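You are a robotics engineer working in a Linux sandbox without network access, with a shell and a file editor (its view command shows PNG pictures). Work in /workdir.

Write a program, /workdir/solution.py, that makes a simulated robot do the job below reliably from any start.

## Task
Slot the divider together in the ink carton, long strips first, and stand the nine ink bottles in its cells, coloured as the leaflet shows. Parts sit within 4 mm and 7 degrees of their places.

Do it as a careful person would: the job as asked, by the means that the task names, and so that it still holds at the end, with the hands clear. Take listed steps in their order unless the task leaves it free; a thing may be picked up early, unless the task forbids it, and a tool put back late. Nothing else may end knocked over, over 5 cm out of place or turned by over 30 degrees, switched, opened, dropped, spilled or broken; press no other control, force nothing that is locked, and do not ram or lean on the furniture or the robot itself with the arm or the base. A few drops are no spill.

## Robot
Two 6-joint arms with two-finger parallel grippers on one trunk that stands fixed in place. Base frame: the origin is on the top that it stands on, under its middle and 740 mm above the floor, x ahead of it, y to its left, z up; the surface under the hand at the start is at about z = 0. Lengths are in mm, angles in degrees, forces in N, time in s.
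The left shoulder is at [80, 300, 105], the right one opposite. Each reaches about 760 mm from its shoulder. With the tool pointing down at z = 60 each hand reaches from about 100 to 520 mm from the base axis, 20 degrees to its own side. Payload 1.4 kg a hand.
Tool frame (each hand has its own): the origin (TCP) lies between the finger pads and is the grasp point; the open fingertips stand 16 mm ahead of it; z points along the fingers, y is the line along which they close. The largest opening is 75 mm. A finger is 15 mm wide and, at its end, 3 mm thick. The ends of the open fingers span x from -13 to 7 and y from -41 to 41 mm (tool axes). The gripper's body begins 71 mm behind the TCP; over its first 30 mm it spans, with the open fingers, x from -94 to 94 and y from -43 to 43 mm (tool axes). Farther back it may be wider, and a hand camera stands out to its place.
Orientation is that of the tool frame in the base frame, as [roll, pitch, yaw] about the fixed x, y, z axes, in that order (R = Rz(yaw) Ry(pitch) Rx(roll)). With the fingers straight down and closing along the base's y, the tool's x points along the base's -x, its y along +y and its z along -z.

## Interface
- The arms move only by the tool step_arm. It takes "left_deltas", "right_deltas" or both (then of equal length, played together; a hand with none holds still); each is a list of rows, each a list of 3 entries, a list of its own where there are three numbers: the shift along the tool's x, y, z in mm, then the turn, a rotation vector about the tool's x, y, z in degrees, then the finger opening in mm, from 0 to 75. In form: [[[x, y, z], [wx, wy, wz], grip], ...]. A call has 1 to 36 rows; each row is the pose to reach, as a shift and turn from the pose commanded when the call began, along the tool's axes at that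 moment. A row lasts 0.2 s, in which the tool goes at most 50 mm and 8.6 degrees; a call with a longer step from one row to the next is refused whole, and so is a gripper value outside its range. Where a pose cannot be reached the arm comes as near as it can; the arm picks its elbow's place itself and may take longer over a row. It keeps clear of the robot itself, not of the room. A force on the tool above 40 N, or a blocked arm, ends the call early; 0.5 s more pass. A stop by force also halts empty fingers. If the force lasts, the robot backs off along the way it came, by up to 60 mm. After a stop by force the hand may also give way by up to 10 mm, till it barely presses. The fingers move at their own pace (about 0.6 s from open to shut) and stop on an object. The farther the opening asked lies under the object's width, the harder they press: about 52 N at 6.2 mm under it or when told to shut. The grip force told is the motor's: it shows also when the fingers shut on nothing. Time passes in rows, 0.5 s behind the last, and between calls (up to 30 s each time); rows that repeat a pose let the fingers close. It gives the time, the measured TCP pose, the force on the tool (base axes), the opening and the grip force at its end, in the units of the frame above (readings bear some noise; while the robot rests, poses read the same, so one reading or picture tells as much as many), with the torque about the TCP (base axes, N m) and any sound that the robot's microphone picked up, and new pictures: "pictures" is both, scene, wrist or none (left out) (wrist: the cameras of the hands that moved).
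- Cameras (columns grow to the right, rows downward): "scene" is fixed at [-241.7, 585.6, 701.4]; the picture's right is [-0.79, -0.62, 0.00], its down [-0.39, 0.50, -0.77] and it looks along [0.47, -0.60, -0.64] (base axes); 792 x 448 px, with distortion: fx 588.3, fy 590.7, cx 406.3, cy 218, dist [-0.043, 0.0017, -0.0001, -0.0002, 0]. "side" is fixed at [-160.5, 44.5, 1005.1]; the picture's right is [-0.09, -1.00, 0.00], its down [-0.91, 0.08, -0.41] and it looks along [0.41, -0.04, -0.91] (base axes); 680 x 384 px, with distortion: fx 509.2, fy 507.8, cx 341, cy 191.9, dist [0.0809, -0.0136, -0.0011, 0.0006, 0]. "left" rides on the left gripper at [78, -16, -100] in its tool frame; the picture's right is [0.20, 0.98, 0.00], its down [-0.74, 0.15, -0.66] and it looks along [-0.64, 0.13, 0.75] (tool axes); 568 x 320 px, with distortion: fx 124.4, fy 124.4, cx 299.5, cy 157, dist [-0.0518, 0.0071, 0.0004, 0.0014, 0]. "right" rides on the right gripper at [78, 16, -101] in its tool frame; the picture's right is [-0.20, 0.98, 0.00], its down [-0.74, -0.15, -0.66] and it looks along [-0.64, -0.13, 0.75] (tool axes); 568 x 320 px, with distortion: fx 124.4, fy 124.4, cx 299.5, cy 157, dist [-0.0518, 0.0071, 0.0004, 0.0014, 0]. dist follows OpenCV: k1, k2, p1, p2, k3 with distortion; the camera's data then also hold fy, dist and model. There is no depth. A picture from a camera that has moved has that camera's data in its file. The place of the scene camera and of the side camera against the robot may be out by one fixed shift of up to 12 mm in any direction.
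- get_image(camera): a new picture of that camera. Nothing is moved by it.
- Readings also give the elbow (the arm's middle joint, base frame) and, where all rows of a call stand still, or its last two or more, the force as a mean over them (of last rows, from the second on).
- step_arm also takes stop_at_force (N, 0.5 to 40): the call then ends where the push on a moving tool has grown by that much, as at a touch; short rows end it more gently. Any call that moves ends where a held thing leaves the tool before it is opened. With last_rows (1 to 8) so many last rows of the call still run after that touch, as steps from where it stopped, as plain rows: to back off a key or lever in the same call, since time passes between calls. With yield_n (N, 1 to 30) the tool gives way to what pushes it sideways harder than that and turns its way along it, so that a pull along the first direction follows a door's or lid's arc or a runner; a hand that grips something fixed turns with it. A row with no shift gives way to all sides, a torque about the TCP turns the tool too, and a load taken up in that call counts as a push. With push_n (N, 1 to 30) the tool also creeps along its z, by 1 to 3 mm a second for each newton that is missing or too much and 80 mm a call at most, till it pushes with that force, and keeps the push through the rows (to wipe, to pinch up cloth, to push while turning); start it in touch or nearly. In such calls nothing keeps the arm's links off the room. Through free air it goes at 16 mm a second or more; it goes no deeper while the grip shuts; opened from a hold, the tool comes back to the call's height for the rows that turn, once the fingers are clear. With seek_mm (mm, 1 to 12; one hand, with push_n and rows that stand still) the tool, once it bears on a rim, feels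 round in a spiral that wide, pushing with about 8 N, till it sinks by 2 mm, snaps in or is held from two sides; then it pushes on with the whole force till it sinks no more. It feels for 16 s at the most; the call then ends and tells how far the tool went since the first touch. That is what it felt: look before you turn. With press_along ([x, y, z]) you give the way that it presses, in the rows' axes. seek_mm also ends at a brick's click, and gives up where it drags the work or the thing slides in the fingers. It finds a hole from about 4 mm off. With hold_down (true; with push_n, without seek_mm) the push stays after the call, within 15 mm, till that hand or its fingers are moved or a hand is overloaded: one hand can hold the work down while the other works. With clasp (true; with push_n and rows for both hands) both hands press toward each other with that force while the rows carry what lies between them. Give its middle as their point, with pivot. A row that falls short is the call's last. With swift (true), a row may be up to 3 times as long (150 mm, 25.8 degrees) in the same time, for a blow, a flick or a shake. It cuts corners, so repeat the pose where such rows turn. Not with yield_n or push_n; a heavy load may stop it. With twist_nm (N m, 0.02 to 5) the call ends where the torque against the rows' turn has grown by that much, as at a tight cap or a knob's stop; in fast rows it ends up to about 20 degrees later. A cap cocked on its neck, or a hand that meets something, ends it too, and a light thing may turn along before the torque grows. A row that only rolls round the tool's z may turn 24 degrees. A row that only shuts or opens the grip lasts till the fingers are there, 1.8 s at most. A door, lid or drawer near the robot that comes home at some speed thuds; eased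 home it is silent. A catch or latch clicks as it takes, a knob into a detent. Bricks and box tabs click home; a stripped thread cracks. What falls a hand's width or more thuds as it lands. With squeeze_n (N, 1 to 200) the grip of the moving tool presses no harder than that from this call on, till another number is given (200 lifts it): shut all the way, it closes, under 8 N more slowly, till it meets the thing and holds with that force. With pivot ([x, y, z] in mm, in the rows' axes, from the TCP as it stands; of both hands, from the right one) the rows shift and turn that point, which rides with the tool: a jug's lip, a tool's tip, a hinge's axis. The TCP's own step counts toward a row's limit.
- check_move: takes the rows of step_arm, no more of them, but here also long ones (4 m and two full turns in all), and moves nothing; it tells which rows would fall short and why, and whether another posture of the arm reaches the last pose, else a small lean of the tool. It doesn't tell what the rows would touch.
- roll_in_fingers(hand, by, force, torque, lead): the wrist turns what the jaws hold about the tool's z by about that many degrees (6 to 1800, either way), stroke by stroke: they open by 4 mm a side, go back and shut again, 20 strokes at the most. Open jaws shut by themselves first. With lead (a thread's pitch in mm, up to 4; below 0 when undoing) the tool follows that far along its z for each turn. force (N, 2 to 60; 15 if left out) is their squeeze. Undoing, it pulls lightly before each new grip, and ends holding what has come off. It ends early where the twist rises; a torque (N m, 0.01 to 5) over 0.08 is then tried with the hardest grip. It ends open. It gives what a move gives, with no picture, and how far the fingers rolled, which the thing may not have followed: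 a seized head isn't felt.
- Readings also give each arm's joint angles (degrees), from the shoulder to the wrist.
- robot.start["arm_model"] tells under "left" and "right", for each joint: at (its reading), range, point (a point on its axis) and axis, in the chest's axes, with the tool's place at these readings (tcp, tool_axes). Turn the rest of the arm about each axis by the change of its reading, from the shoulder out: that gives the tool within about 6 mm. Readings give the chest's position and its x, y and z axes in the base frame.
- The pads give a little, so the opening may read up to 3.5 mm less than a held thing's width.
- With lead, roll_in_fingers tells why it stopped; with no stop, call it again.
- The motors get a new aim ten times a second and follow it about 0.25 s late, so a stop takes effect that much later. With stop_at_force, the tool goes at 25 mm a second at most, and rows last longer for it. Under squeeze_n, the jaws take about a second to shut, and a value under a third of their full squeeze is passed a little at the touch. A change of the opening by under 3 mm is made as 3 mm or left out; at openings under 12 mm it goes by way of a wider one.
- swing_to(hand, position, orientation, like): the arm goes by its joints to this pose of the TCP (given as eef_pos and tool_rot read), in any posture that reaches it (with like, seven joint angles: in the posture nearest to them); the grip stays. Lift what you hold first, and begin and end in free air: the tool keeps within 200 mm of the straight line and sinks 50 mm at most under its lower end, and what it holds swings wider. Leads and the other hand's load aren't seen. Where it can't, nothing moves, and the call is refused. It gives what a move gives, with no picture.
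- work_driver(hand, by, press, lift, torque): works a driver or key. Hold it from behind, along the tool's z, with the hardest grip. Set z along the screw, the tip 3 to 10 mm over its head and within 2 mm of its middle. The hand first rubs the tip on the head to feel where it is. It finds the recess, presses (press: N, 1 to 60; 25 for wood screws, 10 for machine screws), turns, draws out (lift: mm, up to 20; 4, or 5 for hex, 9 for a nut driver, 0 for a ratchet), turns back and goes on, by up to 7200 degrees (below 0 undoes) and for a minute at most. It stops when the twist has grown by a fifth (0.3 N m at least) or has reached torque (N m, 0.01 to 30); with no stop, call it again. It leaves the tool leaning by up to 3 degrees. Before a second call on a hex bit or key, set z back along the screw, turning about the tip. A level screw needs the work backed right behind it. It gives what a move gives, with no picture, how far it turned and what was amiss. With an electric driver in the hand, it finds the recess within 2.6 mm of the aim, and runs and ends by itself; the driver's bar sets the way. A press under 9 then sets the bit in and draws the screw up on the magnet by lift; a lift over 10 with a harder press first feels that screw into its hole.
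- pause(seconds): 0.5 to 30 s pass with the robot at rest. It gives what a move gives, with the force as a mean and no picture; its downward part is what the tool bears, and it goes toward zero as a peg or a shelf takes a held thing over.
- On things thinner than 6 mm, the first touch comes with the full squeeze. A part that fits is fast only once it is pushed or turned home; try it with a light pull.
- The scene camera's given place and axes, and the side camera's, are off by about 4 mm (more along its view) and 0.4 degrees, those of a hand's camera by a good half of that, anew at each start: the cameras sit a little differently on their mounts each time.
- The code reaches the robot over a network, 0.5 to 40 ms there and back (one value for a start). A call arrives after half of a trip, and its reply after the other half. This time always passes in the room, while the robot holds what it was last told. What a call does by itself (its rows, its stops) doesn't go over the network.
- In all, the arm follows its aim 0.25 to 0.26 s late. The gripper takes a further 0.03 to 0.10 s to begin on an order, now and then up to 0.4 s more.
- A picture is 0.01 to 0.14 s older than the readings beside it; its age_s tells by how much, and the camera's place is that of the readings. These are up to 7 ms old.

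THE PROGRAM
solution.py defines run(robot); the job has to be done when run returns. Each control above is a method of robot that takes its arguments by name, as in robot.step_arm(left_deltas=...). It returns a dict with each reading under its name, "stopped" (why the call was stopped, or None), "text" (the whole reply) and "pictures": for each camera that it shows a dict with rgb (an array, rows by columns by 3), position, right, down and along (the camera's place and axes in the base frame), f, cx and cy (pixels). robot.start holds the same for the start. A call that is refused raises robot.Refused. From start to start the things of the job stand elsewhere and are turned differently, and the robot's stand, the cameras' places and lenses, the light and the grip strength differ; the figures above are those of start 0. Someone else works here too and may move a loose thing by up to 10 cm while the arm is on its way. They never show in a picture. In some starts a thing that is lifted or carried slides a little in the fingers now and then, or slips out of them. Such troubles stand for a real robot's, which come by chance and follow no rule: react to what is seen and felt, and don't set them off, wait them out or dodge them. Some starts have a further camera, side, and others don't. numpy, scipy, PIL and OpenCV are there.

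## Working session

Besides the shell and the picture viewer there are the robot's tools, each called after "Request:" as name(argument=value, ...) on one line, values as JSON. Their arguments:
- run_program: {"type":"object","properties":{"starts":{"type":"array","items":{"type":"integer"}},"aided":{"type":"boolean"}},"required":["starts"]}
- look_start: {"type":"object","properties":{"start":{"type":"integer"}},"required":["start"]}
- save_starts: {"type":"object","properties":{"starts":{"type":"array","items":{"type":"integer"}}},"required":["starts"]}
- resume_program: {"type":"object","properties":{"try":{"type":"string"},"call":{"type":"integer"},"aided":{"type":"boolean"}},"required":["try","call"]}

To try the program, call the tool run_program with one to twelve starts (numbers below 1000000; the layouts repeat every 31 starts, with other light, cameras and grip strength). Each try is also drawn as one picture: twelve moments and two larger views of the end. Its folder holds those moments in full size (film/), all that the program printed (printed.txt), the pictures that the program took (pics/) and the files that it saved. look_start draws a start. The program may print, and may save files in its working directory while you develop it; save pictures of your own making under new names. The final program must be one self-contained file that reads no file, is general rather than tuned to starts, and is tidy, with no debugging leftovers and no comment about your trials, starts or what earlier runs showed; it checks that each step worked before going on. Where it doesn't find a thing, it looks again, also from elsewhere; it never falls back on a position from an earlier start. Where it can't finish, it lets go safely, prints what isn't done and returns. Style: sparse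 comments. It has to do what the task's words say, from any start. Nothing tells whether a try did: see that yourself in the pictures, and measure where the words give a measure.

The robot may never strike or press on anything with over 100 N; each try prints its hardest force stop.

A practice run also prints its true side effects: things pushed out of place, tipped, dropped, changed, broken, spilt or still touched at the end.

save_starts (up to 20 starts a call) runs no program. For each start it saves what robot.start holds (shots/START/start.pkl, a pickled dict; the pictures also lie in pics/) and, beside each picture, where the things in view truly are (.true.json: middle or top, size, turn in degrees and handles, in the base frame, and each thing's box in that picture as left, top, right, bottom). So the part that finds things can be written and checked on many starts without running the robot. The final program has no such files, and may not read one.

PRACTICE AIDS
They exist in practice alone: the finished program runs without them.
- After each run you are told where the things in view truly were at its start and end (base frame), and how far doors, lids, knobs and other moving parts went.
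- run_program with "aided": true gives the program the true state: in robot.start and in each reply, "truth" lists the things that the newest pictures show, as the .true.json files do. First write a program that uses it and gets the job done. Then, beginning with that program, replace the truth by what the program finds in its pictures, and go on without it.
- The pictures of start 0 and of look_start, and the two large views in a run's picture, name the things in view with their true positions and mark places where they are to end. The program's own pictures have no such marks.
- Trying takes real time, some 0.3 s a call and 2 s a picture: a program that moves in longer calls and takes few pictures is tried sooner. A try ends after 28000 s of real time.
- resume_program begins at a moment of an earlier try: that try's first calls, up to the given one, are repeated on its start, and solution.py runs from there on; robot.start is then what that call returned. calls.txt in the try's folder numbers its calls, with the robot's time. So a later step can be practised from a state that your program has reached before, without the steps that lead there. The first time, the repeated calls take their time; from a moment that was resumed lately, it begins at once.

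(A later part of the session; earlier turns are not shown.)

```bash
cd /workdir; sed -n 900,1400p solution.py
```

```text
    """
    postures, room = arm.solve(frames @ inverse(carried))
    room = np.minimum(room[:, :3].min(1) - 1.5 * DEG, room.min(1))
    costs, usable = np.full(len(frames), np.inf), np.flatnonzero(room > 1 * DEG)
    if len(usable):
        gaps = clearance(arm, postures[usable], hand_spheres(arm, opening), solids).min(1)
        upper = frames[usable, 3:]
        if upper.size and load is not None:
            centres = load[:, :3] @ upper[..., :3, :3].swapaxes(-1, -2) + upper[..., None, :3, 3]
            gaps = np.minimum(gaps, gap_to(solids, centres, load[:, 3]).min(1) + 3)
        strain = abs(postures[usable, 0, 4:] - CARRY[4:]) @ [1.0, 0.25] + 3 * np.exp(-room[usable] / (3 * DEG))
        costs[usable] = np.where(gaps > -1.5, strain + 5 * np.exp(-gaps / 4) + 2 * np.maximum(1 - gaps, 0), np.inf)
    return costs


def best_columns(arm, seats, heights, *hold):
    """For each of a thing's frames, the cheapest way to lift it from there, and that cost."""
    frames = np.array([[column(arm, seat, heights, lean) for lean in LEANS] for seat in seats])
    costs = rate(arm, frames.reshape(-1, len(heights), 4, 4), *hold).reshape(len(seats), -1)
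    costs += [lean[2] for lean in LEANS]
    stretch = max(np.linalg.norm((seats[0][:3, 3] - arm.points[0])[:2]) - 400, 0) / 200
    return frames[np.arange(len(seats)), costs.argmin(1)], costs.min(1) + stretch


def route(arm, goal, spheres, solids):
    """Postures that lead to the goal, drawing in and up on the way as far as is needed."""
    def drawn(posture, share):
        return posture + share * (CARRY - posture) * [0, 1, 1, 1, 1, 0]

    start, options = arm.posture, []
    for first, second, late in itertools.product((0, 0.3, 0.6, 1), (0, 0.3, 0.6, 1), (0, 1)):
        path = np.array([start, drawn(start, first), drawn(goal, second), goal])
        if late:
            path[1:3, 5] = 0
        dense = np.concatenate([np.linspace(a, b, n) for a, b, n in zip(path, path[1:], (8, 20, 8))])
        gaps = clearance(arm, dense, spheres, solids)
        length = abs(np.diff(path, axis=0)).max(1).sum()
        options.append((np.mean(np.exp(-np.maximum(gaps, -30) / 10)) + 0.02 * length, gaps.min(), gaps[0], path[1:]))
    _, least, first, path = min(options, key=lambda option: option[0])
    if least < min(first, 2.0) - 0.5:
        raise Failed("no clear way for the %s arm" % arm.name)
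    return path


# ---------------------------------------------------------------- what stands where

BOTTLES = {ink: BottleModel(ink) for ink in INKS}
BOTTLE_BULK = [hull(np.vstack([ring(21.5, 0, 8), ring(21.5, 50, 8), ring(15.2, 61, 8)])),
               hull(np.vstack([ring(15.2, 0, 8), ring(15.2, BOTTLE_HEIGHT, 8)]))]
TABLE = box((-900, -1500, -100), (1500, 1500, 0))
POLE = [hull(np.vstack([ring(55, 0, 8), ring(55, 85, 8)])), hull(np.vstack([ring(38, 0, 8), ring(32, 900, 8)]))]
# How a bottle may come to rest on or against the carton and the stand: its middle's height, and its slope in degrees.
ATTITUDES = {"carton": [(66, 0), (63, 27), (63, -27), (63, 55), (57, -50), (44, 90), (44, -90), (87, 90),
                        (40, 40), (40, -40)],
             "stand": [(42, 0), (61, 90), (30, 22), (30, -22)]}
LEAFLET_BULK = [hull(np.vstack([on_sheet([-215, 215], [0, 300]), on_sheet([-215, 215], 0) + 140 * EX]))]


class Thing:
    """Something that stands on the table; value holds its x, y and yaw.

    doubt is how far off these may be when it is first seen, and jitter how far they may creep between looks.
    """

    doubt, jitter = np.array([60, 60, 15 * DEG]), np.array([1, 1, 0.5 * DEG])

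    def __init__(self, name, model, value):
        self.name, self.model, self.value = name, model, np.array(value, float)
        self.contents, self.awaited = [], []
        self.votes, self.score, self.lost = 0, 0.0, False

    @property
    def frame(self):
        return self.frame_at(self.value)

    @property
    def round(self):
        return self.name in INKS

    def frame_at(self, value):
        return on_table(*value)

    def bulk(self):
        return placed(BOTTLE_BULK if self.name in INKS else self.model.solids + self.contents, self.frame)

    def seek(self, view, reach, swing, step=6.0):
        """The value near its own that the picture suits best, and how well."""
        attitude = self.frame_at(np.r_[0, 0, 0, self.value[3:]])

        def sample(eye):
            groups = swatches(self.model, apply(inverse(attitude), eye))
            return {hue: apply(attitude, points) for hue, points in groups.items()}

        place, score = search(view, sample, self.value[:3], reach, 0 if self.round else swing, step)
        return np.r_[place, self.value[3:]], score


class Fallen(Thing):
    """A bottle that has fallen; value holds its middle's x and y, its cap's heading, its height and its slope."""

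    round, jitter = False, np.array([1.5, 1.5, DEG, 0.2, 0.2 * DEG])

    def __init__(self, ink, place, heading=0.0, height=BOTTLE_RADIUS, slope=0.0):
        super().__init__(ink, BOTTLES[ink], [*place, heading, height, slope])
        self.doubt = np.r_[Thing.doubt, (0.5, 0.5 * DEG) if height == BOTTLE_RADIUS else (10, 12 * DEG)]

    def frame_at(self, value):
        x, y, heading, height, slope = value
        return on_table(x, y, heading) @ pose(height * EZ, (np.pi / 2 - slope) * EY) @ pose(-BOTTLE_HEIGHT / 2 * EZ)


def standing(ink, place):
    return Thing(ink, BOTTLES[ink], [*place, 0])


class FixedCamera:
    """value holds the shift and turn of its true place from the given one."""

    def __init__(self, name, picture):
        self.name, self.given, self.value = name, View(picture).frame, np.zeros(6)


def nearest(things, place, reach):
    distances = {thing: np.linalg.norm(thing.value[:2] - place) for thing in things}
    return min((thing for thing in things if distances[thing] < reach), key=distances.get, default=None)


class Scene:
    """One Kalman filter over the things' places, the arms' joint errors and the fixed cameras' errors."""

    def __init__(self, robot):
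        self.robot, self.rows, self.spread = robot, {}, np.zeros((0, 0))
        self.arms = [Arm(robot, name) for name in ("left", "right")]
        self.cameras = [FixedCamera(name, picture) for name, picture in robot.start["pictures"].items()
                        if name not in ("left", "right")]
        for arm, other in (self.arms, self.arms[::-1]):
            arm.keep_clear = robot_bulk(arm, other)
            self.add(arm, np.radians([1.5, 2, 2, 2, 2, 1.5]))
        for camera in self.cameras:
            self.add(camera, [7.0] * 3 + [0.4 * DEG] * 3)
        self.pictured = {arm: arm.joints for arm in self.arms}
        self.mounts = {arm: [] for arm in self.arms}
        self.things, self.carton, self.stand, self.views, self.upset = [], None, None, [], False
        self.leaflet, self.leaflet_score, self.charts = None, 0.0, Counter()

    @property
    def bottles(self):
        return [thing for thing in self.things if thing.name in INKS]

    @property
    def chart_known(self):
        return max(self.charts.values(), default=0) > 1

    def add(self, member, sigmas):
        self.rows[member] = len(self.spread) + np.arange(len(sigmas))
        self.spread = np.pad(self.spread, (0, len(sigmas)))
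        self.loosen(member, sigmas)

    def loosen(self, member, sigmas):
        self.spread[self.rows[member], self.rows[member]] += np.square(sigmas)

    def look(self, eye):
        reply = self.robot.get_image(camera=eye.name)
        view = View(reply["pictures"][eye.name])
        view.eye, view.hand = eye, []
        view.room = POLE + [solid for arm in self.arms if arm is not eye for solid in arm_bulk(arm, arm.posture)]
        if eye in self.arms:
            eye.opening = reply.get(eye.name + "_grip_width", eye.opening)
            if eye.opening > 70:
                self.find_fingers(view, eye)
            links = eye.posture - eye.value
            view.place = lambda value: eye.tool(links + value) @ eye.mount
            view.hand = placed(hand_solids(eye.opening), inverse(eye.mount), 2.0)
            view.joints = eye.joints
        else:
            view.place = functools.partial(nudged, eye.given)
        self.prepare(view)
        return view

    def find_fingers(self, view, arm):
        """Sets the camera's place on the hand by where it sees the open fingers."""
        spread = np.diag([3.0] * 3 + [0.001] * 3) ** 2
        found = fit(view, finger_model(75.0), inverse(arm.mount), spread, reaches=(4, 3, 2, 1.5))
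        if found.support > 0.55:
            self.mounts[arm].append(inverse(found.frame)[:3, 3])
            arm.mount[:3, 3] = np.median(self.mounts[arm], 0)

    def prepare(self, view, *subjects):
        """Brings the view's place up to date, and lists what may hide the subjects in it."""
        view.frame = view.place(view.eye.value)
        solids = list(view.room)
        for thing in self.things:
            solids += placed(thing.contents + thing.awaited, thing.frame, 1.5) if thing in subjects else thing.bulk()
        if self.leaflet is not None:
            solids += placed(LEAFLET_BULK, self.leaflet)
        view.in_front = view.hand + placed(solids, inverse(view.frame))

    def fit_thing(self, view, thing, start, spread):
        """The fit, how unlikely it is, and the filter's change and new spread with it."""
        def relative(change):
            return inverse(view.place(view.eye.value + change[:6])) @ thing.frame_at(thing.value + change[6:])

        rows = np.r_[self.rows[view.eye], self.rows[thing]]
        guess = relative(np.zeros(len(rows)))
        slopes = np.stack([between(guess, relative(d)) for d in np.eye(len(rows)) * 1e-4], -1) * 1e4
        pixel = np.linalg.norm(guess[:3, 3]) / view.focal[0]
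        noise = pixel * np.repeat([0.2, (0.7 if thing.name in INKS else 0.15) * DEG], 3)
        expected = slopes @ spread[np.ix_(rows, rows)] @ slopes.T + np.diag(noise ** 2)
        found = fit(view, thing.model, guess, expected, inverse(view.frame) @ thing.frame_at(start))
        prior, away = np.linalg.inv(expected), between(guess, found.frame)
        gain = spread[:, rows] @ slopes.T @ prior
        gained = expected - np.linalg.inv(prior + found.information)
        return found, away @ prior @ away, gain @ away, spread - gain @ gained @ gain.T

    def observe(self, view, thing, start, least):
        """Fits the thing's model to the picture and takes the result in; False if it does not fit."""
        if view.eye in self.arms and view.joints is not self.pictured[view.eye]:
            # The links flex by a share of the joints' travel.
            self.loosen(view.eye, np.hypot(0.05 * DEG, 0.012 * (view.joints - self.pictured[view.eye])))
            self.pictured[view.eye] = view.joints
        self.prepare(view, thing)
        moved = self.spread.copy()
        moved[self.rows[thing], self.rows[thing]] += thing.doubt ** 2
        for spread in (self.spread, moved):
            found, surprise, change, spread = self.fit_thing(view, thing, start, spread)
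            if found.support >= least and found.count >= 12 and surprise < 30:
                self.spread, thing.lost = spread, False
                for member, rows in self.rows.items():
                    member.value = member.value + change[rows]
                self.prepare(view)
                return True
        return False

    def enter(self, view, thing, least):
        """Takes a newly seen thing in, if its model fits."""
        self.add(thing, thing.doubt)
        if not self.observe(view, thing, thing.value, least):
            del self.rows[thing]
            return False
        self.things.append(thing)
        return True

    def forget(self, thing):
        self.things = [other for other in self.things if other is not thing]

    def discover(self, views, name, model, swing, least):
        """Takes the carton or the stand in from the view that shows it best."""
        options = []
        for view in views:
            self.prepare(view)
            for place in blobs(view, "card", 30, 110, 0.3, 3):
                pixel = np.linalg.norm(view.frame[:3, 3] - [*place, 0]) / view.focal[0]
                if pixel < 4.5 and not nearest([thing for thing in (self.carton, self.stand) if thing], place, 100):
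                    thing = Thing(name, model, [*place, 0])
                    thing.value, score = thing.seek(view, 45, swing, 9.0)
                    options.append((score - 0.03 * pixel, view, thing))
        for score, view, thing in sorted(options, key=lambda option: -option[0]):
            if score > 0.56 and self.enter(view, thing, least):
                return thing
        return None

    def locate(self, view, thing, reaches):
        """Looks for a known thing in ever wider rounds about its place, and takes it in if it is there."""
        for reach in reaches:
            self.prepare(view, thing)
            start, score = thing.seek(view, reach, reach / 3 * DEG) if reach else (thing.value, 1.0)
            # Fewer edges will do where a wide search by hue comes back to the same place.
            stays = reach > 100 and score > 0.7 and np.linalg.norm((start - thing.value)[:2]) < 15
            least = (0.55 if thing.name in INKS else 0.62) - 0.17 * stays
            if score > 0.5 and self.observe(view, thing, start, least):
                return True
        return False

    def spot_leaflet(self, view):
        view.frame, view.in_front = view.place(view.eye.value), []
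        place, score = search(view, leaflet_swatches, (480, -80, 0), (170, 480), 10 * DEG, 8.0)
        chart, margin = read_chart(view, on_table(*place))
        margin *= max(Counter(chart).values()) < 7
        if score + 0.15 * margin > max(self.leaflet_score, 0.75):
            self.leaflet, self.leaflet_score = on_table(*place), score + 0.15 * margin
        if score > 0.6 and margin > 0.1:
            self.charts[chart] += margin

    def fallen(self, view, ink, place):
        """The fallen bottle that best explains a patch of ink which shows over this place, if any does."""
        def merit(option):
            spread = np.diag(limits(8, (10, 10, 0.01)) ** 2)
            found = fit(view, option.model, inverse(view.frame) @ option.frame, spread)
            return option.score + 0.25 * found.support + 0.03 * (option.value[3] == BOTTLE_RADIUS)

        eye, options = view.frame[:3, 3], []
        attitudes = [(thing, *each) for thing in (self.carton, self.stand) if self.over(thing, place, 35)
                     for each in ATTITUDES[thing.name]]
        for thing, height, slope in attitudes + [(None, BOTTLE_RADIUS, 0)]:
            option = Fallen(ink, place + (place - eye[:2]) * (60 - height) / (eye[2] - 60), 0.0, height, slope * DEG)
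            option.value, option.score = option.seek(view, 36, np.pi * (abs(slope) < 90))
            middle, leaning = option.value[:2], abs(slope) % 90 and height <= 40
            possible = self.over(thing, middle, 30 if leaning else 8) if thing else True
            possible &= height > 40 or not self.over(self.carton, middle, 0)
            axis = apply(inverse(view.frame) @ option.frame, np.outer([8, 24, 40, 56, 72], EZ))
            if possible and option.score > (0.74 if height > 40 else 0.8) and self.seated(view, ink, axis).mean() < 0.7:
                options.append(option)
        return max(options, key=merit, default=None)

    def seated(self, view, ink, points):
        """Whether the lines of sight to points in the camera's frame meet bottles of this ink in their cells."""
        solids = [solid for thing in self.things for solid in placed(thing.contents, thing.frame, 2.0)
                  if solid.hue == ink]
        return cast(np.zeros(3), points, placed(solids, inverse(view.frame)))[1] >= 0

    def spot_bottles(self, view):
        """Finds the bottles in view, and drops those that are plainly no longer there."""
        seen = [bottle for bottle in self.bottles if not bottle.round and self.locate(view, bottle, (0,))]
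        for ink in INKS:
            self.prepare(view)
            for place in blobs(view, ink, 60, 30, 0.4, 10):
                known = [bottle for bottle in self.bottles if bottle.name == ink]
                self.prepare(view, nearest([bottle for bottle in known if bottle not in seen], place, 80))
                point = apply(inverse(view.frame), [(*place, 60)])
                if view.visible(point * 0.9 if self.upset else point).all() and not self.seated(view, ink, point).any():
                    seen.append(self.spot_bottle(view, ink, place, known, seen))
        for bottle in sorted(self.bottles, key=lambda bottle: bottle.score):
            bottle.votes = min(bottle.votes + 1, 2) if bottle in seen else bottle.votes - 2 * self.absent(view, bottle)
            twins = [other for other in self.bottles if other is not bottle and other.name == bottle.name]
            if bottle.votes <= 0 or nearest(twins, bottle.value[:2], 25):
                self.forget(bottle)

    def spot_bottle(self, view, ink, place, known, seen):
        found, hidden_by = standing(ink, place), view.in_front
        if not self.over(self.carton, place, 0):
            found.value, found.score = found.seek(view, 36, 0)
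        bottle = nearest(known, found.value[:2], 38)
        if bottle and bottle.round and bottle not in seen and found.score > (0.7 if self.upset else 0.55):
            if self.observe(view, bottle, found.value, 0.5):
                bottle.score = max(bottle.score, found.score)
                return bottle
        sharp = np.linalg.norm(view.frame[:3, 3] - [*place, 60]) < 3.2 * view.focal[0]
        if self.upset and sharp and found.score < 0.88:
            view.in_front = hidden_by
            other = self.fallen(view, ink, place)
            if other and other.score > found.score + 0.03:
                found, bottle = other, nearest(known, other.value[:2], 38)
        if bottle in seen and bottle or found.score <= max(0.66, bottle.score if bottle else 0):
            return None
        things = self.things
        self.forget(bottle)
        if self.enter(view, found, 0.55):
            return found
        self.things = things
        return None

    @staticmethod
    def over(thing, place, margin):
        half = (CARTON if thing and thing.name == "carton" else STAND)[:2] / 2
        return bool(thing) and (abs(apply(inverse(thing.frame), [*place, 0])[:2]) < half + margin).all()

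    def absent(self, view, bottle):
        """Whether the view shows the bottle's place well, and none of its ink there."""
        self.prepare(view, bottle)
        points = apply(inverse(view.frame) @ bottle.frame, np.vstack([ring(8, z, 4) for z in (50, 62, 74)]))
        clear = view.visible(points).all() and np.linalg.norm(points[0]) < 3.5 * view.focal[0]
        return clear and view.read(view.match(bottle.name), view.project(points)).mean() < 0.15

    def digest(self, views):
        self.views += views
        if not self.chart_known:
            for view in views:
                self.spot_leaflet(view)
        self.carton = self.carton or self.discover(views, "carton", carton_model(), 90 * DEG, 0.8)
        self.stand = self.stand or self.discover(views, "stand", stand_model(range(4)), 180 * DEG, 0.6)
        for view in views:
            for thing in filter(None, (self.carton, self.stand)):
                self.locate(view, thing, (120 if thing.lost else 60,))
            self.spot_bottles(view)

    def bare(self):
        """Places on the table, and how far round each the last survey showed it bare."""
        xs, ys = np.arange(-40, 640, 10.0), np.arange(-800, 600, 10.0)
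        places, votes = grid(xs, ys), 0.0
        for view in self.views:
            self.prepare(view)
            points = apply(inverse(view.frame), np.c_[places, np.zeros(len(places))])
            votes += view.visible(points) * (view.read(view.match("table"), view.project(points)) - 0.4)
        room = distance_transform_edt(np.pad((votes > 0).reshape(len(xs), len(ys)), 1))[1:-1, 1:-1]
        return places, 10 * room.ravel()

    def spots(self, arm):
        """Bare places in the arm's reach, the roomiest first."""
        places, room = self.bare()
        awkward = abs(np.linalg.norm(places - arm.points[0, :2], axis=1) - 340)
        remote, chosen = np.linalg.norm(places - self.carton.value[:2], axis=1), []
        for k in np.argsort(0.3 * awkward + 0.1 * remote - np.minimum(room, 90)):
            if room[k] > 45 and awkward[k] < 150 and all(np.linalg.norm(places[k] - other) > 70 for other in chosen):
                chosen.append(places[k])
        return chosen[:10]


# ---------------------------------------------------------------- how the parts are handled

STRIP_SEATS = ([pose((0, side * CELL_PITCH[1] / 2, CARD + STRIP_HEIGHT / 2)) for side in (-1, 1)]
               + [pose((side * CELL_PITCH[0] / 2, 0, CARD + STRIP_HEIGHT / 2), 90 * DEG * EZ) for side in (-1, 1)])
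CELLS = [pose((*(CELL_PITCH * [k % 3 - 1, 1 - k // 3]), CARD)) for k in range(9)]
FAR = np.radians([0.0, -12, 85, 75, 90, 0])
OUTLOOKS = [[(CARRY, 25, 0), (CARRY, 70, 0)], [(FAR, 50, 70), (FAR, 10, -70), (FAR, 0, 70)]]
Part = namedtuple("Part", "kind holder seat")
Lift = namedtuple("Lift", "cost holder frames entry")
Plan = namedtuple("Plan", "cost arm carried part pick place")
NO_LIFT = Lift(np.inf, None, None, None)


def no_goal(arm, carried, solids, source):
    return NO_LIFT._replace(cost=0.0)


def tilt_cost(tilt):
    return 0.012 * abs(tilt - 15) + 0.4 * (tilt > 35)


class Entry:
    """A slanted way into a tight seat: one edge of the part dips in first, on the side that way points to."""

    def __init__(self, kind, seat, way):
        self.kind, self.seat, self.way = kind, seat, way
        self.edges = [seat[:3, 3] * [1, 1, 0] + sign * way * kind.span / 2 + CARD * EZ for sign in (1, -1)]
        self.sides = np.array([CARTON[2] - CARD if abs(edge @ way) > 60 else STRIP_HEIGHT for edge in self.edges])
        self.angle = np.arcsin((kind.lead + self.sides[1] - self.sides[0]) / kind.span)

    def frame(self, out, depth, share=1.0):
        """The part with a share of the slant, its first edge that deep and that far beyond touching the side."""
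        angle = self.angle * share
        out += self.kind.play - max(depth, self.kind.dip) * np.tan(angle)
        shift = out * self.way + (self.sides[0] - depth) * EZ
        return pose(self.edges[0] + shift, np.cross(EZ, self.way) * angle) @ pose(-self.edges[0]) @ self.seat

    def raised(self, height):
        return pose(height * EZ) @ self.seat

    def depths(self, frame):
        """How far the first and the second edge lie below the tops of their sides."""
        return self.sides + CARD - apply(frame @ inverse(self.seat), self.edges)[:, 2]


class Strip:
    """lead is how much deeper than the second edge the first one goes in, and gap how far from its side."""

    width, squeeze, wide, ajar, tracker = CARD, 18.0, 28.0, 20.0, Flutes
    play, lead, dip, gap, push, late_slant, slack = 1.0, 16.0, 8.0, 3.5, 1.5, 0.7, 3.5
    pick_heights, place_heights = [0, 22, 28, 58, 85], [0, 30, 60, 75, 90]
    fine, turns = ((2, 1.0, 2.5), (1, 1.2, 0.8)), np.array([0, np.pi])
    # A strip can rock in the stand's slot, which lets a stretched arm take it with the hand leaning.
    rocks = [(abs(angle) / 6, pose(-16 * EZ, angle * DEG * EX) @ pose(16 * EZ)) for angle in (0, -5.5, 5.5)]
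    # The farther the hand sits toward -x, the less of the strip its camera sees.
    grasps = [(tilt_cost(tilt) + cost, grasp((x - 5 + tilt / 4, 0, 13), tilt * DEG))
              for tilt in (-25, -12, -6, 0, 10, 20, 30, 35, 40)
              for x, cost in [(0, 0), (24, 0.5), (48, 0.7), (-24, 0.9), (-48, 2.5)]]

    def __init__(self, size):
        self.size, self.name, self.model, self.span = size, size + " strip", strip_model(size), STRIP_LENGTH[size]
        self.hover, self.leeway, self.tolerance = (5.0, [9.0, 1.4], 2.2) if size == "long" else (25.0, np.inf, np.inf)
        self.load = np.c_[grid(np.linspace(-1, 1, 7) * (self.span / 2 - 4), [0], [-17, 17]), np.full(14, 4.0)]

    def entries(self, seat):
        return [(0.0, Entry(self, seat, sign * seat[:3, 0])) for sign in (-1, 1)]

    def astray(self, view, frame):
        """How far the picture shows the part from this frame; None if it is not there."""
        clearness, aside = zigzag(view, self.span, frame)
        return aside * EY if clearness > (0.38 if self.size == "long" else 0.7) else None


class StripToPress(Strip):
    """A strip in its seat, met from above by the shut fingertips."""

    wide, turns, pick_heights = 0.0, np.arange(4) * 90 * DEG, [0, 22, 45, 65, 85]
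    grasps = [(tilt_cost(tilt), grasp((0, 0, STRIP_HEIGHT / 2 + 8), tilt * DEG)) for tilt in (0, 10, 20, 30)]


class Bottle:
    width, squeeze, wide, ajar, tracker = 2 * CAP_RADIUS, 45.0, 50.0, 36.0, Outline
    play, lead, dip, gap, push, late_slant, slack = 1.5, 10.0, 5.0, 4.5, 2.0, 0.0, 9.0
    pick_heights, place_heights = [0, 20, 40, 66, 92], [0, 27, 54, 73, 92]
    fine, hover, leeway, tolerance = ((0.9, 0.9, 2.0), (1.5, 1.5, 10)), 4.0, 1.7, [2.2, 2.8]
    turns = np.arange(24) * 15 * DEG
    grasps = [(tilt_cost(tilt), grasp((0, 0, 70), tilt * DEG)) for tilt in (-12, -6, 0, 6, 12, 22, 32, 42, 50)]
    load = np.c_[np.vstack([ring(12, 7, 8), ring(12, 40, 8)]), np.full(16, 8.0)]
    span = 2 * BOTTLE_RADIUS

    def __init__(self, ink):
        self.ink, self.name, self.model = ink, ink + " bottle", BOTTLES[ink]

    def entries(self, seat):
        """The cells are tight along y only and are filled from +y on; the camera judges distance least well."""
        options = [Entry(self, seat, way) for way in (-EY, EY)]
        return [(12 * entry.angle ** 2 + 2.0 * (entry.way[1] > 0 and entry.sides[0] == STRIP_HEIGHT)
                 + 0.4 * seat[1, 0] ** 2, entry) for entry in options]

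    def astray(self, view, frame):
        free = fit(view, self.model, frame, np.diag(limits((3, 2, 4), (1, 1, 0.01)) ** 2))
        if free.support < 0.45 or free.count < 10 or between(frame, free.frame)[2] > 7:
            return None
        grounded = fit(view, self.model, frame, np.diag(limits((3, 3, 0.2), (0.2, 0.2, 0.01)) ** 2), free.frame)
```

```bash
cd /workdir; sed -n 1400,1720p solution.py
```

```text
        grounded = fit(view, self.model, frame, np.diag(limits((3, 3, 0.2), (0.2, 0.2, 0.01)) ** 2), free.frame)
        return between(frame, (grounded if grounded.support > 0.45 else free).frame)[:3] * [1, 1, 0]


class BottleByCap(Bottle):
    """A fallen bottle, taken so that it can be stood up."""

    wide = 44.0
    grasps = [(0.3 * (tilt < 0), grasp((0, 0, 70), tilt * DEG)) for tilt in (-63, -55, -40, -22, 0, 22, 40, 55, 63)]


class BottleByBody(Bottle):
    """A fallen bottle, taken so that it can be laid down another way round."""

    width, wide = 38.5, 62.0
    grasps = [(abs(tilt - 90) / 60 + 0.5 * (z < 30), grasp((0, 0, z), sign * tilt * DEG))
              for tilt in range(54, 127, 18) for sign in (1, -1) for z in (30, 14)]


class BottleToDrag(Bottle):
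    """A fallen bottle that lies too close to something to be taken; the fingertips go astride its top."""

    wide, turns = 24.0, [0.0]
    grasps = [(abs(tilt - 90) / 60 + abs(roll) / 40,
               grasp((-28 * sign, 0, 25), sign * tilt * DEG) @ pose(turn=(roll + 90 - 90 * sign) * DEG * EZ))
              for tilt in range(50, 131, 20) for sign in (1, -1) for roll in (-30, -15, 0, 15, 30)]


# ---------------------------------------------------------------- the job

class Job:
    def __init__(self, robot):
        self.robot, self.scene = robot, Scene(robot)
        self.slots, self.strips, self.chart, self.filled = [0, 1, 2, 3], [], (), 0
        self.arm, self.held, self.carried, self.tracker = None, None, None, None
        self.way_out, self.level, self.drift, self.stale, self.under_way = [], 0, np.zeros(3), True, False
        self.tried, self.touch_ups, self.flaws = Counter(), 0, []
        self.right = -500.0  # The hands keep out of the room beyond this y, where nothing of the job stands.

    # ---- getting about

    def obstacles(self, arm, without=None):
        scene = self.scene
        self.right = min([self.right] + [thing.value[1] - 200 for thing in scene.things + [without] if thing])
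        solids = [TABLE, *POLE] + [box((-900, -1500, 0), (x, y, 1500)) for x, y in [(-130, 1500), (1500, self.right)]]
        if scene.leaflet is not None:
            sheet = on_sheet([-900, 215], [-5, 300])
            solids += placed([hull(np.vstack([sheet, sheet * [0, 1, 1] + 300 * EX])),
                              box((170, -1500, 0), (900, 1500, 1500))], scene.leaflet)
        if without and without is scene.stand:
            solids += placed(stand_model(self.slots[1:]).solids, without.frame)
        return solids + [solid for thing in scene.things if thing is not without for solid in thing.bulk()]

    def travel(self, posture):
        arm, self.way_out = self.arm, []
        spheres = hand_spheres(arm, arm.opening)
        if self.held:
            spheres = np.vstack([spheres, np.c_[apply(self.carried, self.held.load[:, :3]), self.held.load[:, 3]]])
        arm.follow(route(arm, posture, spheres, self.obstacles(arm)), 30.0, True)

    def use(self, arm):
        if self.arm not in (None, arm):
            self.travel(PARKED)
        self.arm = arm

    def postures(self, holder, frames):
        postures, room = self.arm.solve(holder.frame @ np.asarray(frames) @ inverse(self.carried))
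        if room.min() < -1 * DEG:
            raise Failed("the place is out of the %s arm's reach" % self.arm.name)
        return postures

    def glide(self, holder, frames, pace, learn=True):
        self.arm.follow(self.postures(holder, frames), pace, learn)

    def steer(self, holder, frame, shift, turn, **options):
        return self.arm.steer(holder.frame @ frame, self.carried, limits(shift, turn), **options)

    def approach(self, lift):
        """Goes to the top of a lift, looks about, and notes the way back out of it."""
        holder, self.level = lift.holder, len(lift.frames) - 1
        self.travel(self.postures(holder, lift.frames[-1:])[0])
        _, down, ahead = apply(inverse(self.arm.camera()), [*holder.value[:2], 0])
        if holder.name in INKS and not self.held and abs(down) > 1.15 * ahead:
            # A hand that is swung far out has the bottle in its picture only from lower down.
            self.descend(lift, 2, 15.0)
        view = self.check(holder, 20) if holder in self.scene.things else self.look()
        self.scene.spot_bottles(view)
        self.way_out = self.postures(holder, lift.frames)
        return view

    def descend(self, lift, level, pace):
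        self.way_out = self.postures(lift.holder, lift.frames)
        self.arm.follow(self.way_out[level:self.level][::-1], pace, True)
        self.level = level

    def hover(self, plan, opening):
        self.use(plan.arm)
        self.carried, plan.arm.grip = plan.carried, opening
        return self.approach(plan.pick)

    def withdraw(self):
        """Rises straight up at first, then along the lift that the hand came down."""
        arm, way, self.way_out = self.arm, self.way_out, []
        heights = [arm.tool(posture)[2, 3] - arm.frame[2, 3] for posture in way]
        above = [k for k, height in enumerate(heights) if height > 10]
        if above:
            posture, room = arm.solve(pose(heights[above[0]] * EZ) @ arm.frame)
            arm.follow([posture if room > 0 else way[above[0]]], 7.0)
        if above[1:]:
            arm.follow(way[above[1:]], 15.0, arm.aim_known)

    # ---- looking

    def survey(self):
        """Looks over the table from more and more places, till all that is needed has been found."""
        scene = self.scene
        if self.arm:
            self.travel(PARKED)
        for arm in scene.arms:
            arm.follow([np.r_[arm.posture[0], CARRY[1:]], PARKED], 35.0)
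        scene.views, views = [], [scene.look(eye) for eye in scene.cameras + scene.arms]
        for outlooks in OUTLOOKS:
            for arm in scene.arms:
                for posture, heading, roll in outlooks:
                    goal = posture + np.radians([heading, 0, 0, 0, 0, roll])
                    arm.follow([np.r_[arm.posture[0], CARRY[1:5], arm.posture[5]], goal], 35.0, True)
                    views.append(scene.look(arm))
                arm.follow([np.r_[arm.posture[0], CARRY[1:]], PARKED], 35.0, True)
            scene.digest(views)
            views = []
            self.chart = max(scene.charts, key=scene.charts.get, default=())
            found = scene.carton and scene.stand and not scene.carton.lost and not scene.stand.lost
            if found and scene.chart_known and not self.missing():
                break
        if not (found and self.chart):
            raise Failed("the carton, the stand or the leaflet is nowhere to be seen")
        self.stale = False
        if scene.upset and self.missing():
            for _ in self.inspect():
                if not self.missing():
                    break

    def inspect(self, *parts):
        """Pictures, one by one, from above these parts and then above the carton's middle, with either hand."""
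        arms = sorted(self.scene.arms, key=lambda arm: arm is not self.arm)
        for arm, part in itertools.product(arms, [*parts, Part(Bottle(INKS[0]), self.scene.carton, pose(20 * EZ))]):
            plan = self.plan(part, no_goal, [arm])
            if plan:
                yield self.hover(plan, 75.0)

    def measure(self, kind, seat):
        """How far a picture, from here or else from elsewhere, shows the part from its seat; None if none shows it."""
        scene = self.scene
        scene.carton.awaited = placed(kind.model.solids, seat, 1.0)
        others = self.inspect(Part(kind, scene.carton, seat))
        for view in itertools.chain([self.check(scene.carton, np.inf, True)], others):
            itself = nearest(scene.bottles, (scene.carton.frame @ seat)[:2, 3], 30)
            scene.prepare(view, itself)
            off = kind.astray(view, inverse(view.frame) @ scene.carton.frame @ seat)
            if off is not None:
                scene.forget(itself)
                scene.upset = False
                return off
            scene.upset = True
        return None

    def missing(self):
        wanted = Counter(self.chart[self.filled + isinstance(self.held, Bottle):])
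        return wanted - Counter(bottle.name for bottle in self.scene.bottles)

    def look(self):
        """A picture from the working hand, which also tells how the part now sits between the fingers."""
        arm, kind, scene = self.arm, self.held, self.scene
        view = scene.look(arm)
        if kind:
            if arm.opening < 0.5 * kind.width:
                raise Failed("the %s has slipped out" % kind.name)
            scene.prepare(view)
            guess = inverse(arm.mount) @ self.carried
            self.tracker = self.tracker or kind.tracker(view, kind, guess)
            frame, match = self.tracker.find(view, guess, apply(inverse(self.carried), 8 * EZ))
            if match > 0.55:
                self.carried = arm.mount @ frame
            view.hand = view.hand + placed(kind.model.solids, inverse(arm.mount) @ self.carried, 2.0)
        return view

    def check(self, thing, leeway, may_be_hidden=False):
        """Measures where the thing stands before the hand; fails if that is not as expected."""
        scene, view = self.scene, self.look()
        if thing.name in INKS:
            scene.observe(view, scene.carton, scene.carton.value, 0.7)
        before = inverse(view.frame) @ thing.frame
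        scene.loosen(thing, thing.jitter)
        if not (scene.locate(view, thing, (0, 25) if may_be_hidden else (0, 25, 120)) or may_be_hidden):
            thing.lost = self.stale = True
            if thing.name in INKS:
                scene.forget(thing)
                scene.upset = True
                scene.spot_bottles(view)
                self.stale = bool(self.missing())
            raise Failed("the %s is no longer there" % thing.name)
        levers = [1, 1, 1, 60, 60, 60 * (thing.name not in INKS)]
        moved = np.linalg.norm(between(before, inverse(view.frame) @ thing.frame) * levers)
        if moved > leeway:
            raise Failed("the %s has moved" % thing.name)
        return view

    # ---- planning

    def plan_lift(self, arm, part, carried, solids):
        kind, frame = part.kind, part.holder.frame
        rocks = kind.rocks if part.holder is self.scene.stand else [(0.0, np.eye(4))]
        seats = [frame @ part.seat @ rock @ pose(turn=turn * EZ) for _, rock in rocks for turn in kind.turns]
        frames, costs = best_columns(arm, seats, kind.pick_heights, carried, kind.wide, kind.load, solids)
        costs += np.repeat([cost for cost, _ in rocks], len(kind.turns))
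        if isinstance(part.holder, Fallen):
            # Nothing else may get between the fingers as they shut.
            for opening in np.arange(kind.width + 3, kind.wide - 3, 7.0):
                costs[rate(arm, frames[:, :1], carried, opening, None, solids) == np.inf] = np.inf
        return Lift(costs.min(), part.holder, inverse(frame) @ frames[costs.argmin()], None)

    def into(self, kind, target):
        """A goal: for an arm and its grasp, the best way down into a seat in the carton."""
        def goal(arm, carried, solids, source):
            carton, hold = self.scene.carton, (carried, kind.ajar, kind.load, solids)
            seats = [target @ pose(turn=turn * EZ) for turn in kind.turns]
            frames, costs = best_columns(arm, carton.frame @ seats, kind.place_heights, *hold)
            options = [(costs[k] + cost + 0.15 * entry.way @ self.drift, k, entry)
                       for k in np.flatnonzero(costs < np.inf) for cost, entry in kind.entries(seats[k])]
            if not options:
                return NO_LIFT
            slanted = [[entry.frame(0, kind.lead), entry.frame(-kind.gap, -5)] for _, _, entry in options]
            totals = 0.5 * rate(arm, carton.frame @ np.array(slanted), *hold) + [option[0] for option in options]
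            _, k, entry = options[totals.argmin()]
            return Lift(totals.min(), carton, inverse(carton.frame) @ frames[k], entry)
        return goal

    def aside(self, kind, upright, onward):
        """A goal: the best way to set a bottle on the table so that the onward goal can be reached from there."""
        @functools.cache
        def rests(arm):
            places = self.scene.spots(arm)
            if upright:
                return [standing(kind.ink, place) for place in places]
            return [Fallen(kind.ink, place, np.arctan2(*(arm.points[0, :2] - place)[::-1]) + turn * DEG)
                    for place in places[:5] for turn in (0, -40, 40, -75, 75)]

        @functools.cache
        def next_plan(rest):
            return self.plan(Part((Bottle if upright else BottleByCap)(kind.ink), rest, np.eye(4)), onward)

        def goal(arm, carried, solids, source):
            lifts = [self.plan_lift(arm, Part(kind, rest, np.eye(4)), carried, solids) for rest in rests(arm)]
            lifts = [lift._replace(cost=lift.cost + rank / len(lifts)) for rank, lift in enumerate(lifts)]
            usable = (lift for lift in sorted(lifts, key=lambda lift: lift.cost)
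                      if lift.cost < np.inf and next_plan(lift.holder))
            return min(itertools.islice(usable, 2), key=lambda lift: lift.cost + next_plan(lift.holder).cost,
                       default=NO_LIFT)
        return goal

    def into_open(self, kind):
        """A goal: the best straight way along which to drag a fallen bottle to where there is room round it."""
        bare, spine = functools.cache(self.scene.bare), np.outer([12, 30, 48, 66], EZ)

        def goal(arm, carried, solids, source):
            places, room = bare()
            shifts = places - source.value[:2]
            lengths = np.linalg.norm(shifts, axis=1)
            near = (room > 25) & (lengths > 35) & (lengths < 170) & (places % 20 == 0).all(1)
            if not near.any():
                return NO_LIFT
            ways = np.tile(source.frame, (near.sum(), 6, 1, 1))
            ways[..., :2, 3] += shifts[near, None] * np.linspace(0, 1, 6)[:, None]
            centres = spine @ source.frame[:3, :3].T + ways[..., None, :3, 3]
            gaps = gap_to([solid for solid in solids if solid is not TABLE], centres, [20, 20, 19, 14])
            awkward = abs(np.linalg.norm(places[near] - arm.points[0, :2], axis=1) - 340)
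            costs = (rate(arm, ways, carried, kind.wide, None, solids) + lengths[near] / 100 + awkward / 60
                     + 8 * np.exp(-gaps[:, -1] / 25) + 4 * np.exp(-room[near] / 30))
            costs[gaps.min(1) < np.minimum(gaps[:, 0], 3) - 1] = np.inf
            rest = Fallen(kind.ink, places[near][costs.argmin()], *source.value[2:])
            lift = self.plan_lift(arm, Part(kind, rest, np.eye(4)), carried, solids)
            return lift._replace(cost=lift.cost + costs.min())
        return goal

    def plan(self, part, goal, arms=None):
        """The best arm and grasp that take the part from where it is to the goal; None if there is none."""
        best, least, things = None, np.inf, self.scene.things
        if part.holder.name in INKS:
            self.scene.forget(part.holder)
        for arm in arms or self.scene.arms:
            solids = self.obstacles(arm, part.holder)
            for cost, carried in sorted(part.kind.grasps, key=lambda option: option[0]):
                cost += 0.2 * (arm is not self.arm) + 0.5 * self.tried[arm, carried.tobytes()] ** 2
                pick = cost < least and self.plan_lift(arm, part, carried, solids)
                place = pick and cost + pick.cost < least and goal(arm, carried, solids, part.holder)
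                if place and cost + pick.cost + place.cost < least:
                    least = cost + pick.cost + place.cost
                    best = Plan(least, arm, carried, part, pick, place)
        self.scene.things = things
        return best

    def goals(self, kind, target):
        """Where a part may go next, each with the way to hold it: to its seat, or else by way of the table."""
        seat = self.into(kind, target)
        if isinstance(kind, Strip):
            return [(kind, seat)]
        upright, by_body, to_drag = self.aside(kind, True, seat), BottleByBody(kind.ink), BottleToDrag(kind.ink)
        return [(BottleByCap(kind.ink), upright), (by_body, self.aside(by_body, False, upright)),
                (to_drag, self.into_open(to_drag)), (kind, seat), (kind, upright)]

    def parts(self, kind):
        """The parts that can be taken in this way, the likeliest first."""
        scene = self.scene
        if isinstance(kind, Strip):
            return [Part(kind, scene.stand, slot_frame(slot)) for slot in self.slots[:1] if slot == len(self.strips)]
        upright = type(kind) is Bottle
        bottles = [bottle for bottle in scene.bottles if bottle.name == kind.ink and bottle.round == upright]
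        bottles.sort(key=lambda b: np.linalg.norm(b.value[:2] - scene.carton.value[:2]) - 2000 * min(b.score, 0.8))
        return [Part(kind, bottle, np.eye(4)) for bottle in bottles]

    def choose(self, kind, target):
```

```bash
cd /workdir; sed -n 1720,2017p solution.py
```

```text
    def choose(self, kind, target):
        for way, goal in self.goals(kind, target):
            plans = []
            for part in self.parts(way):
                plans += filter(None, [self.plan(part, goal)])
                if plans and plans[-1].cost < 4:
                    break
            if plans:
                return min(plans, key=lambda plan: plan.cost)
        self.stale = self.scene.upset = True
        raise Failed("no %s is in sight and in reach" % kind.name)

    def replan(self, kind, target):
        """The way on for the part that is held."""
        for way, goal in self.goals(kind, target):
            if type(way) is type(self.held):
                place = goal(self.arm, self.carried, self.obstacles(self.arm), None)
                if place.cost < np.inf:
                    return place
        raise Failed("there is no way on for the %s" % kind.name)

    # ---- taking and placing

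    def reach(self, plan, opening):
        """Brings the open fingers to the part."""
        arm, kind, holder, frames = plan.arm, plan.part.kind, plan.part.holder, plan.pick.frames
        self.tried[arm, plan.carried.tobytes()] += 1
        self.hover(plan, opening)
        hold = self.carried, opening - 4, kind.load, self.obstacles(arm, holder)
        if rate(arm, holder.frame @ frames[None], *hold)[0] == np.inf:
            raise Failed("the way to the %s is no longer free" % kind.name)
        self.descend(plan.pick, 1, 15.0)
        self.check(holder, 14, holder is self.scene.carton)
        self.steer(holder, frames[1], 3.0, 2.0)
        self.descend(plan.pick, 0, 8.0)
        self.check(holder, 8, holder is self.scene.carton or isinstance(holder, Fallen))
        self.steer(holder, frames[0], (1.5, 1.0, 1.3), (1, 1.5, 1.2))
        self.way_out = self.postures(holder, frames)

    def drag(self, plan):
        bottle, rest = plan.part.holder, plan.place.holder
        self.reach(plan, plan.part.kind.wide)
        way = [pose(-9 * EZ) @ bottle.frame_at(value) for value in np.linspace(bottle.value, rest.value, 6)]
        self.glide(bottle, inverse(bottle.frame) @ way, 4.0, False)
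        bottle.value, self.way_out = rest.value, self.postures(rest, plan.place.frames)
        self.scene.loosen(bottle, bottle.doubt / 4)
        self.withdraw()
        self.scene.spot_bottles(self.look())

    def grip(self, kind, frame):
        """Shuts the fingers on the part at this frame; they centre it between them."""
        arm = self.arm
        away = between(self.carried, inverse(arm.frame) @ frame)
        arm.set_grip(0.0, squeeze_n=kind.squeeze)
        if not max(kind.width - 4.5, 1.5) < arm.opening < max(kind.width + 1, 6):
            raise Failed("the %s is not between the fingers" % kind.name)
        self.held, self.carried, self.tracker = kind, nudged(self.carried, away * [1, 0, 1, 0, 1, 0]), None
        self.scene.carton.awaited = []

    def take(self, plan):
        holder = plan.part.holder
        self.reach(plan, plan.part.kind.wide)
        self.grip(plan.part.kind, holder.frame @ plan.pick.frames[0])
        self.under_way, self.tried = True, Counter()
        if holder is self.scene.stand:
            holder.model = stand_model(self.slots[1:])
            self.slots.pop(0)
        else:
            self.scene.forget(holder)
        self.look()
        self.withdraw()
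        return plan.place

    def depths(self, entry):
        self.check(self.scene.carton, 20, True)
        return entry.depths(inverse(self.scene.carton.frame) @ self.arm.frame @ self.carried)

    def enter(self, entry):
        """Dips the first edge in, lays it against its side, and goes on down till the second edge is in too."""
        kind, carton = self.held, self.scene.carton
        gap, dip, push = kind.gap, kind.dip, kind.push
        for _ in range(3):
            self.check(carton, 15)
            self.steer(carton, entry.frame(-gap, -5), (1.3, 1.3, 2.5), (1.2, 0.8, 1.2))
            dipped = entry.frame(-gap, dip)
            self.glide(carton, [dipped], 3.0)
            self.steer(carton, dipped, (2.0, 2.0, 1.2), 1.5, tries=2, learn=False)
            if self.depths(entry)[0] > 0.6 * dip:
                self.steer(carton, dipped, (2.0, 1.5, 1.4), (1.5, 1.0, 1.5), tries=2, learn=False)
                deep = kind.lead + 3.5
                way = [entry.frame(push, 1.15 * dip), entry.frame(push + 2.5, deep),
                       entry.frame(push + 3.5, deep + max(entry.sides[0] - entry.sides[1], 0), kind.late_slant)]
                self.glide(carton, way, 2.0, False)
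                self.drift += entry.way
                if self.depths(entry).min() > (deep - kind.lead * kind.late_slant) * 0.45:
                    return
                self.glide(carton, [entry.frame(0, kind.lead - 2), entry.frame(0, dip)], 3.0, False)
                push, dip = push + 1.5, dip + 1.5
            else:
                gap += 1.0
            self.glide(carton, [entry.frame(-gap, -5)], 4.0, False)
        raise Failed("the %s has caught on an edge" % kind.name)

    def insert(self, place):
        kind, carton, entry = self.held, place.holder, place.entry
        self.approach(place)
        self.glide(carton, [*place.frames[-2:-1], entry.frame(-kind.gap, -5)], 10.0)
        self.enter(entry)
        self.glide(carton, [entry.frame(-kind.play, kind.lead + 3.5, 0), entry.raised(kind.hover)], 3.0, False)
        self.deposit(entry)

    def centre(self, kind, seat, off):
        """Takes a part that stands well off its place in the carton, and sets it down again."""
        carton = self.scene.carton
        plan = self.plan(Part(kind, carton, seat), self.into(kind, seat))
        if plan:
            pick = plan.place._replace(frames=pose(off) @ plan.place.frames)
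            self.reach(plan._replace(pick=pick), kind.ajar + 6)
            self.grip(kind, carton.frame @ pick.frames[0])
            self.deposit(plan.place.entry)

    def deposit(self, entry):
        kind, lead = self.held, np.zeros(2)
        for _ in range(3):
            off = self.settle(entry, lead)
            if np.linalg.norm(off[:2] / kind.leeway) < 1:
                break
            lead = np.clip(lead - 0.6 * off[:2], -3, 3)
        if off[2] > kind.slack:
            raise Failed("the %s does not go down" % kind.name)
        self.let_go(kind.ajar)

    def settle(self, entry, lead):
        """Lines the part up over its seat and sets it down, aiming off by lead; tells how far off the seat it ends."""
        kind, carton = self.held, self.scene.carton
        if self.offset(entry)[2] < kind.hover / 2:
            self.glide(carton, [entry.raised(kind.hover)], 3.0, False)
        self.check(carton, 10, True)
        self.steer(carton, entry.raised(kind.hover), *kind.fine, tries=4, learn=False)
        for _ in range(3):
            self.glide(carton, [entry.seat @ pose((*lead, -1.5))], 4.0, False)
            self.check(carton, 20, True)
            if not 1.5 < self.offset(entry)[2] < 12:
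                break
        return self.offset(entry)

    def offset(self, entry):
        return between(self.scene.carton.frame @ entry.seat, self.arm.frame @ self.carried)[:3]

    def lower(self, most):
        """Lowers the hand till something bears it."""
        arm, start = self.arm, self.arm.frame
        for depth in np.arange(5, most, 5.0):
            posture, room = arm.solve(pose(-depth * EZ) @ start)
            if room < -1 * DEG:
                break
            arm.follow([posture], 5.0)
            if arm.frame[2, 3] > start[2, 3] - depth + 4.5:
                break

    def set_down(self, place):
        self.approach(place)
        self.descend(place, 1, 12.0)
        self.lower(45)
        self.let_go(self.held.wide)
        self.under_way = False
        self.withdraw()
        self.scene.spot_bottles(self.look())
        self.stale = bool(self.missing())

    def press(self, kind, seat):
        """Pushes a strip down into its slots."""
        carton = self.scene.carton
        plan = self.plan(Part(StripToPress(kind.size), carton, seat), no_goal)
        if plan:
            self.hover(plan, 0.0)
            self.descend(plan.pick, 2, 12.0)
            self.check(carton, 15)
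            self.steer(carton, plan.pick.frames[2], 1.2, 2.0)
            self.lower(55)
            self.withdraw()

    def let_go(self, opening):
        self.held = None
        self.arm.set_grip(opening)

    def recover(self):
        """Brings the hand back up into free air, and looks the table over again if that is needed."""
        arm, scene = self.arm, self.scene
        if self.held:
            arm.note(self.robot.pause(seconds=1.0))
            if arm.opening < 0.5 * self.held.width:
                self.held, self.stale, scene.upset = None, True, True
                for bottle in scene.bottles:
                    bottle.score = 0.0
        if arm:
            if not self.held and arm.grip == 0:
                self.let_go(Bottle.ajar)
            self.withdraw()
        for arm in scene.arms:
            if not arm.aim_known:
                arm.restate_aim()
        if self.stale:
            self.survey()

    def advance(self, kind, seat):
        """Does the next thing that brings a part of this kind to its seat; True once it is seen there."""
        self.recover()
        if self.held or not self.under_way:
            plan = None if self.held else self.choose(kind, seat)
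            if plan and isinstance(plan.part.kind, BottleToDrag):
                self.drag(plan)
            else:
                place = self.take(plan) if plan else self.replan(kind, seat)
                (self.insert if place.entry else self.set_down)(place)
            return False
        off = self.measure(kind, seat)
        if off is None and kind.name == "short strip":
            self.press(kind, seat)
            off = self.measure(kind, seat)
        if off is not None and np.linalg.norm(off[:2] / kind.tolerance) > 1 and self.touch_ups < 3:
            self.touch_ups += 1
            self.centre(kind, seat, off)
            return False
        # The long strips stand loose till a short one locks them.
        if len(self.strips) < 3 and any(self.measure(Strip(size), at) is None for size, at in self.strips):
            raise Stuck("a long strip has fallen over in the carton")
        self.under_way, self.touch_ups = False, 0
        if off is None:
            raise Failed("the %s is not in its seat" % kind.name)
        if np.linalg.norm(off) > 4:
            self.flaws.append("a %s stands %.1f mm off its place" % (kind.name, np.linalg.norm(off)))
        return True

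    def put(self, kind, seat):
        """Seats a part, starting over from wherever a try goes wrong."""
        scene, troubles = self.scene, Counter()
        for _ in range(24):
            try:
                if self.advance(kind, seat):
                    scene.upset = not all(bottle.round for bottle in scene.bottles)
                    return
            except (Failed, self.robot.Refused) as trouble:
                troubles[str(trouble)] += 1
                if troubles[str(trouble)] == 4:
                    break
        raise Stuck("; ".join(troubles))

    def work(self):
        scene = self.scene
        for (size, _), seat in zip(STAND_SLOTS, STRIP_SEATS):
            self.put(Strip(size), seat)
            self.strips.append((size, seat))
            scene.carton.model = carton_model(self.strips)
        for ink, cell in zip(self.chart, CELLS):
            self.put(Bottle(ink), cell)
            scene.carton.contents += [solid._replace(hue=ink) for solid in placed(BOTTLE_BULK, cell)]
            self.filled += 1

    def set_aside(self):
        """Puts the held part on a bare spot of the table."""
        arm, kind = self.arm, self.held
        seat = pose(STRIP_HEIGHT / 2 * EZ * isinstance(kind, Strip))
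        lifts = [self.plan_lift(arm, Part(kind, standing(INKS[0], place), seat), self.carried, self.obstacles(arm))
                 for place in self.scene.spots(arm)]
        place = min(lifts, key=lambda lift: lift.cost, default=NO_LIFT)
        if place.cost < np.inf:
            self.set_down(place)

    def clear_away(self):
        """Lets go of whatever is still held, on something that bears it, and parks the hand."""
        troubles, self.stale = (Failed, self.robot.Refused), False
        with contextlib.suppress(*troubles):
            self.recover()
            if self.held:
                self.set_aside()
        with contextlib.suppress(*troubles):
            if self.held:
                self.way_out = [self.arm.posture]
                self.lower(300)
                self.let_go(self.held.wide)
                self.withdraw()
            if self.arm:
                self.travel(PARKED)


def run(robot):
    job = Job(robot)
    try:
        job.work()
    except Stuck as trouble:
        job.flaws.append("%d of the 4 strips and %d of the 9 bottles are not in place (%s)"
                         % (4 - len(job.strips), 9 - job.filled, trouble))
    job.clear_away()
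    if job.flaws:
        print("Not done: %s." % "; ".join(job.flaws))
    else:
        print("Done: the divider is built and the nine bottles stand in their cells.")
```

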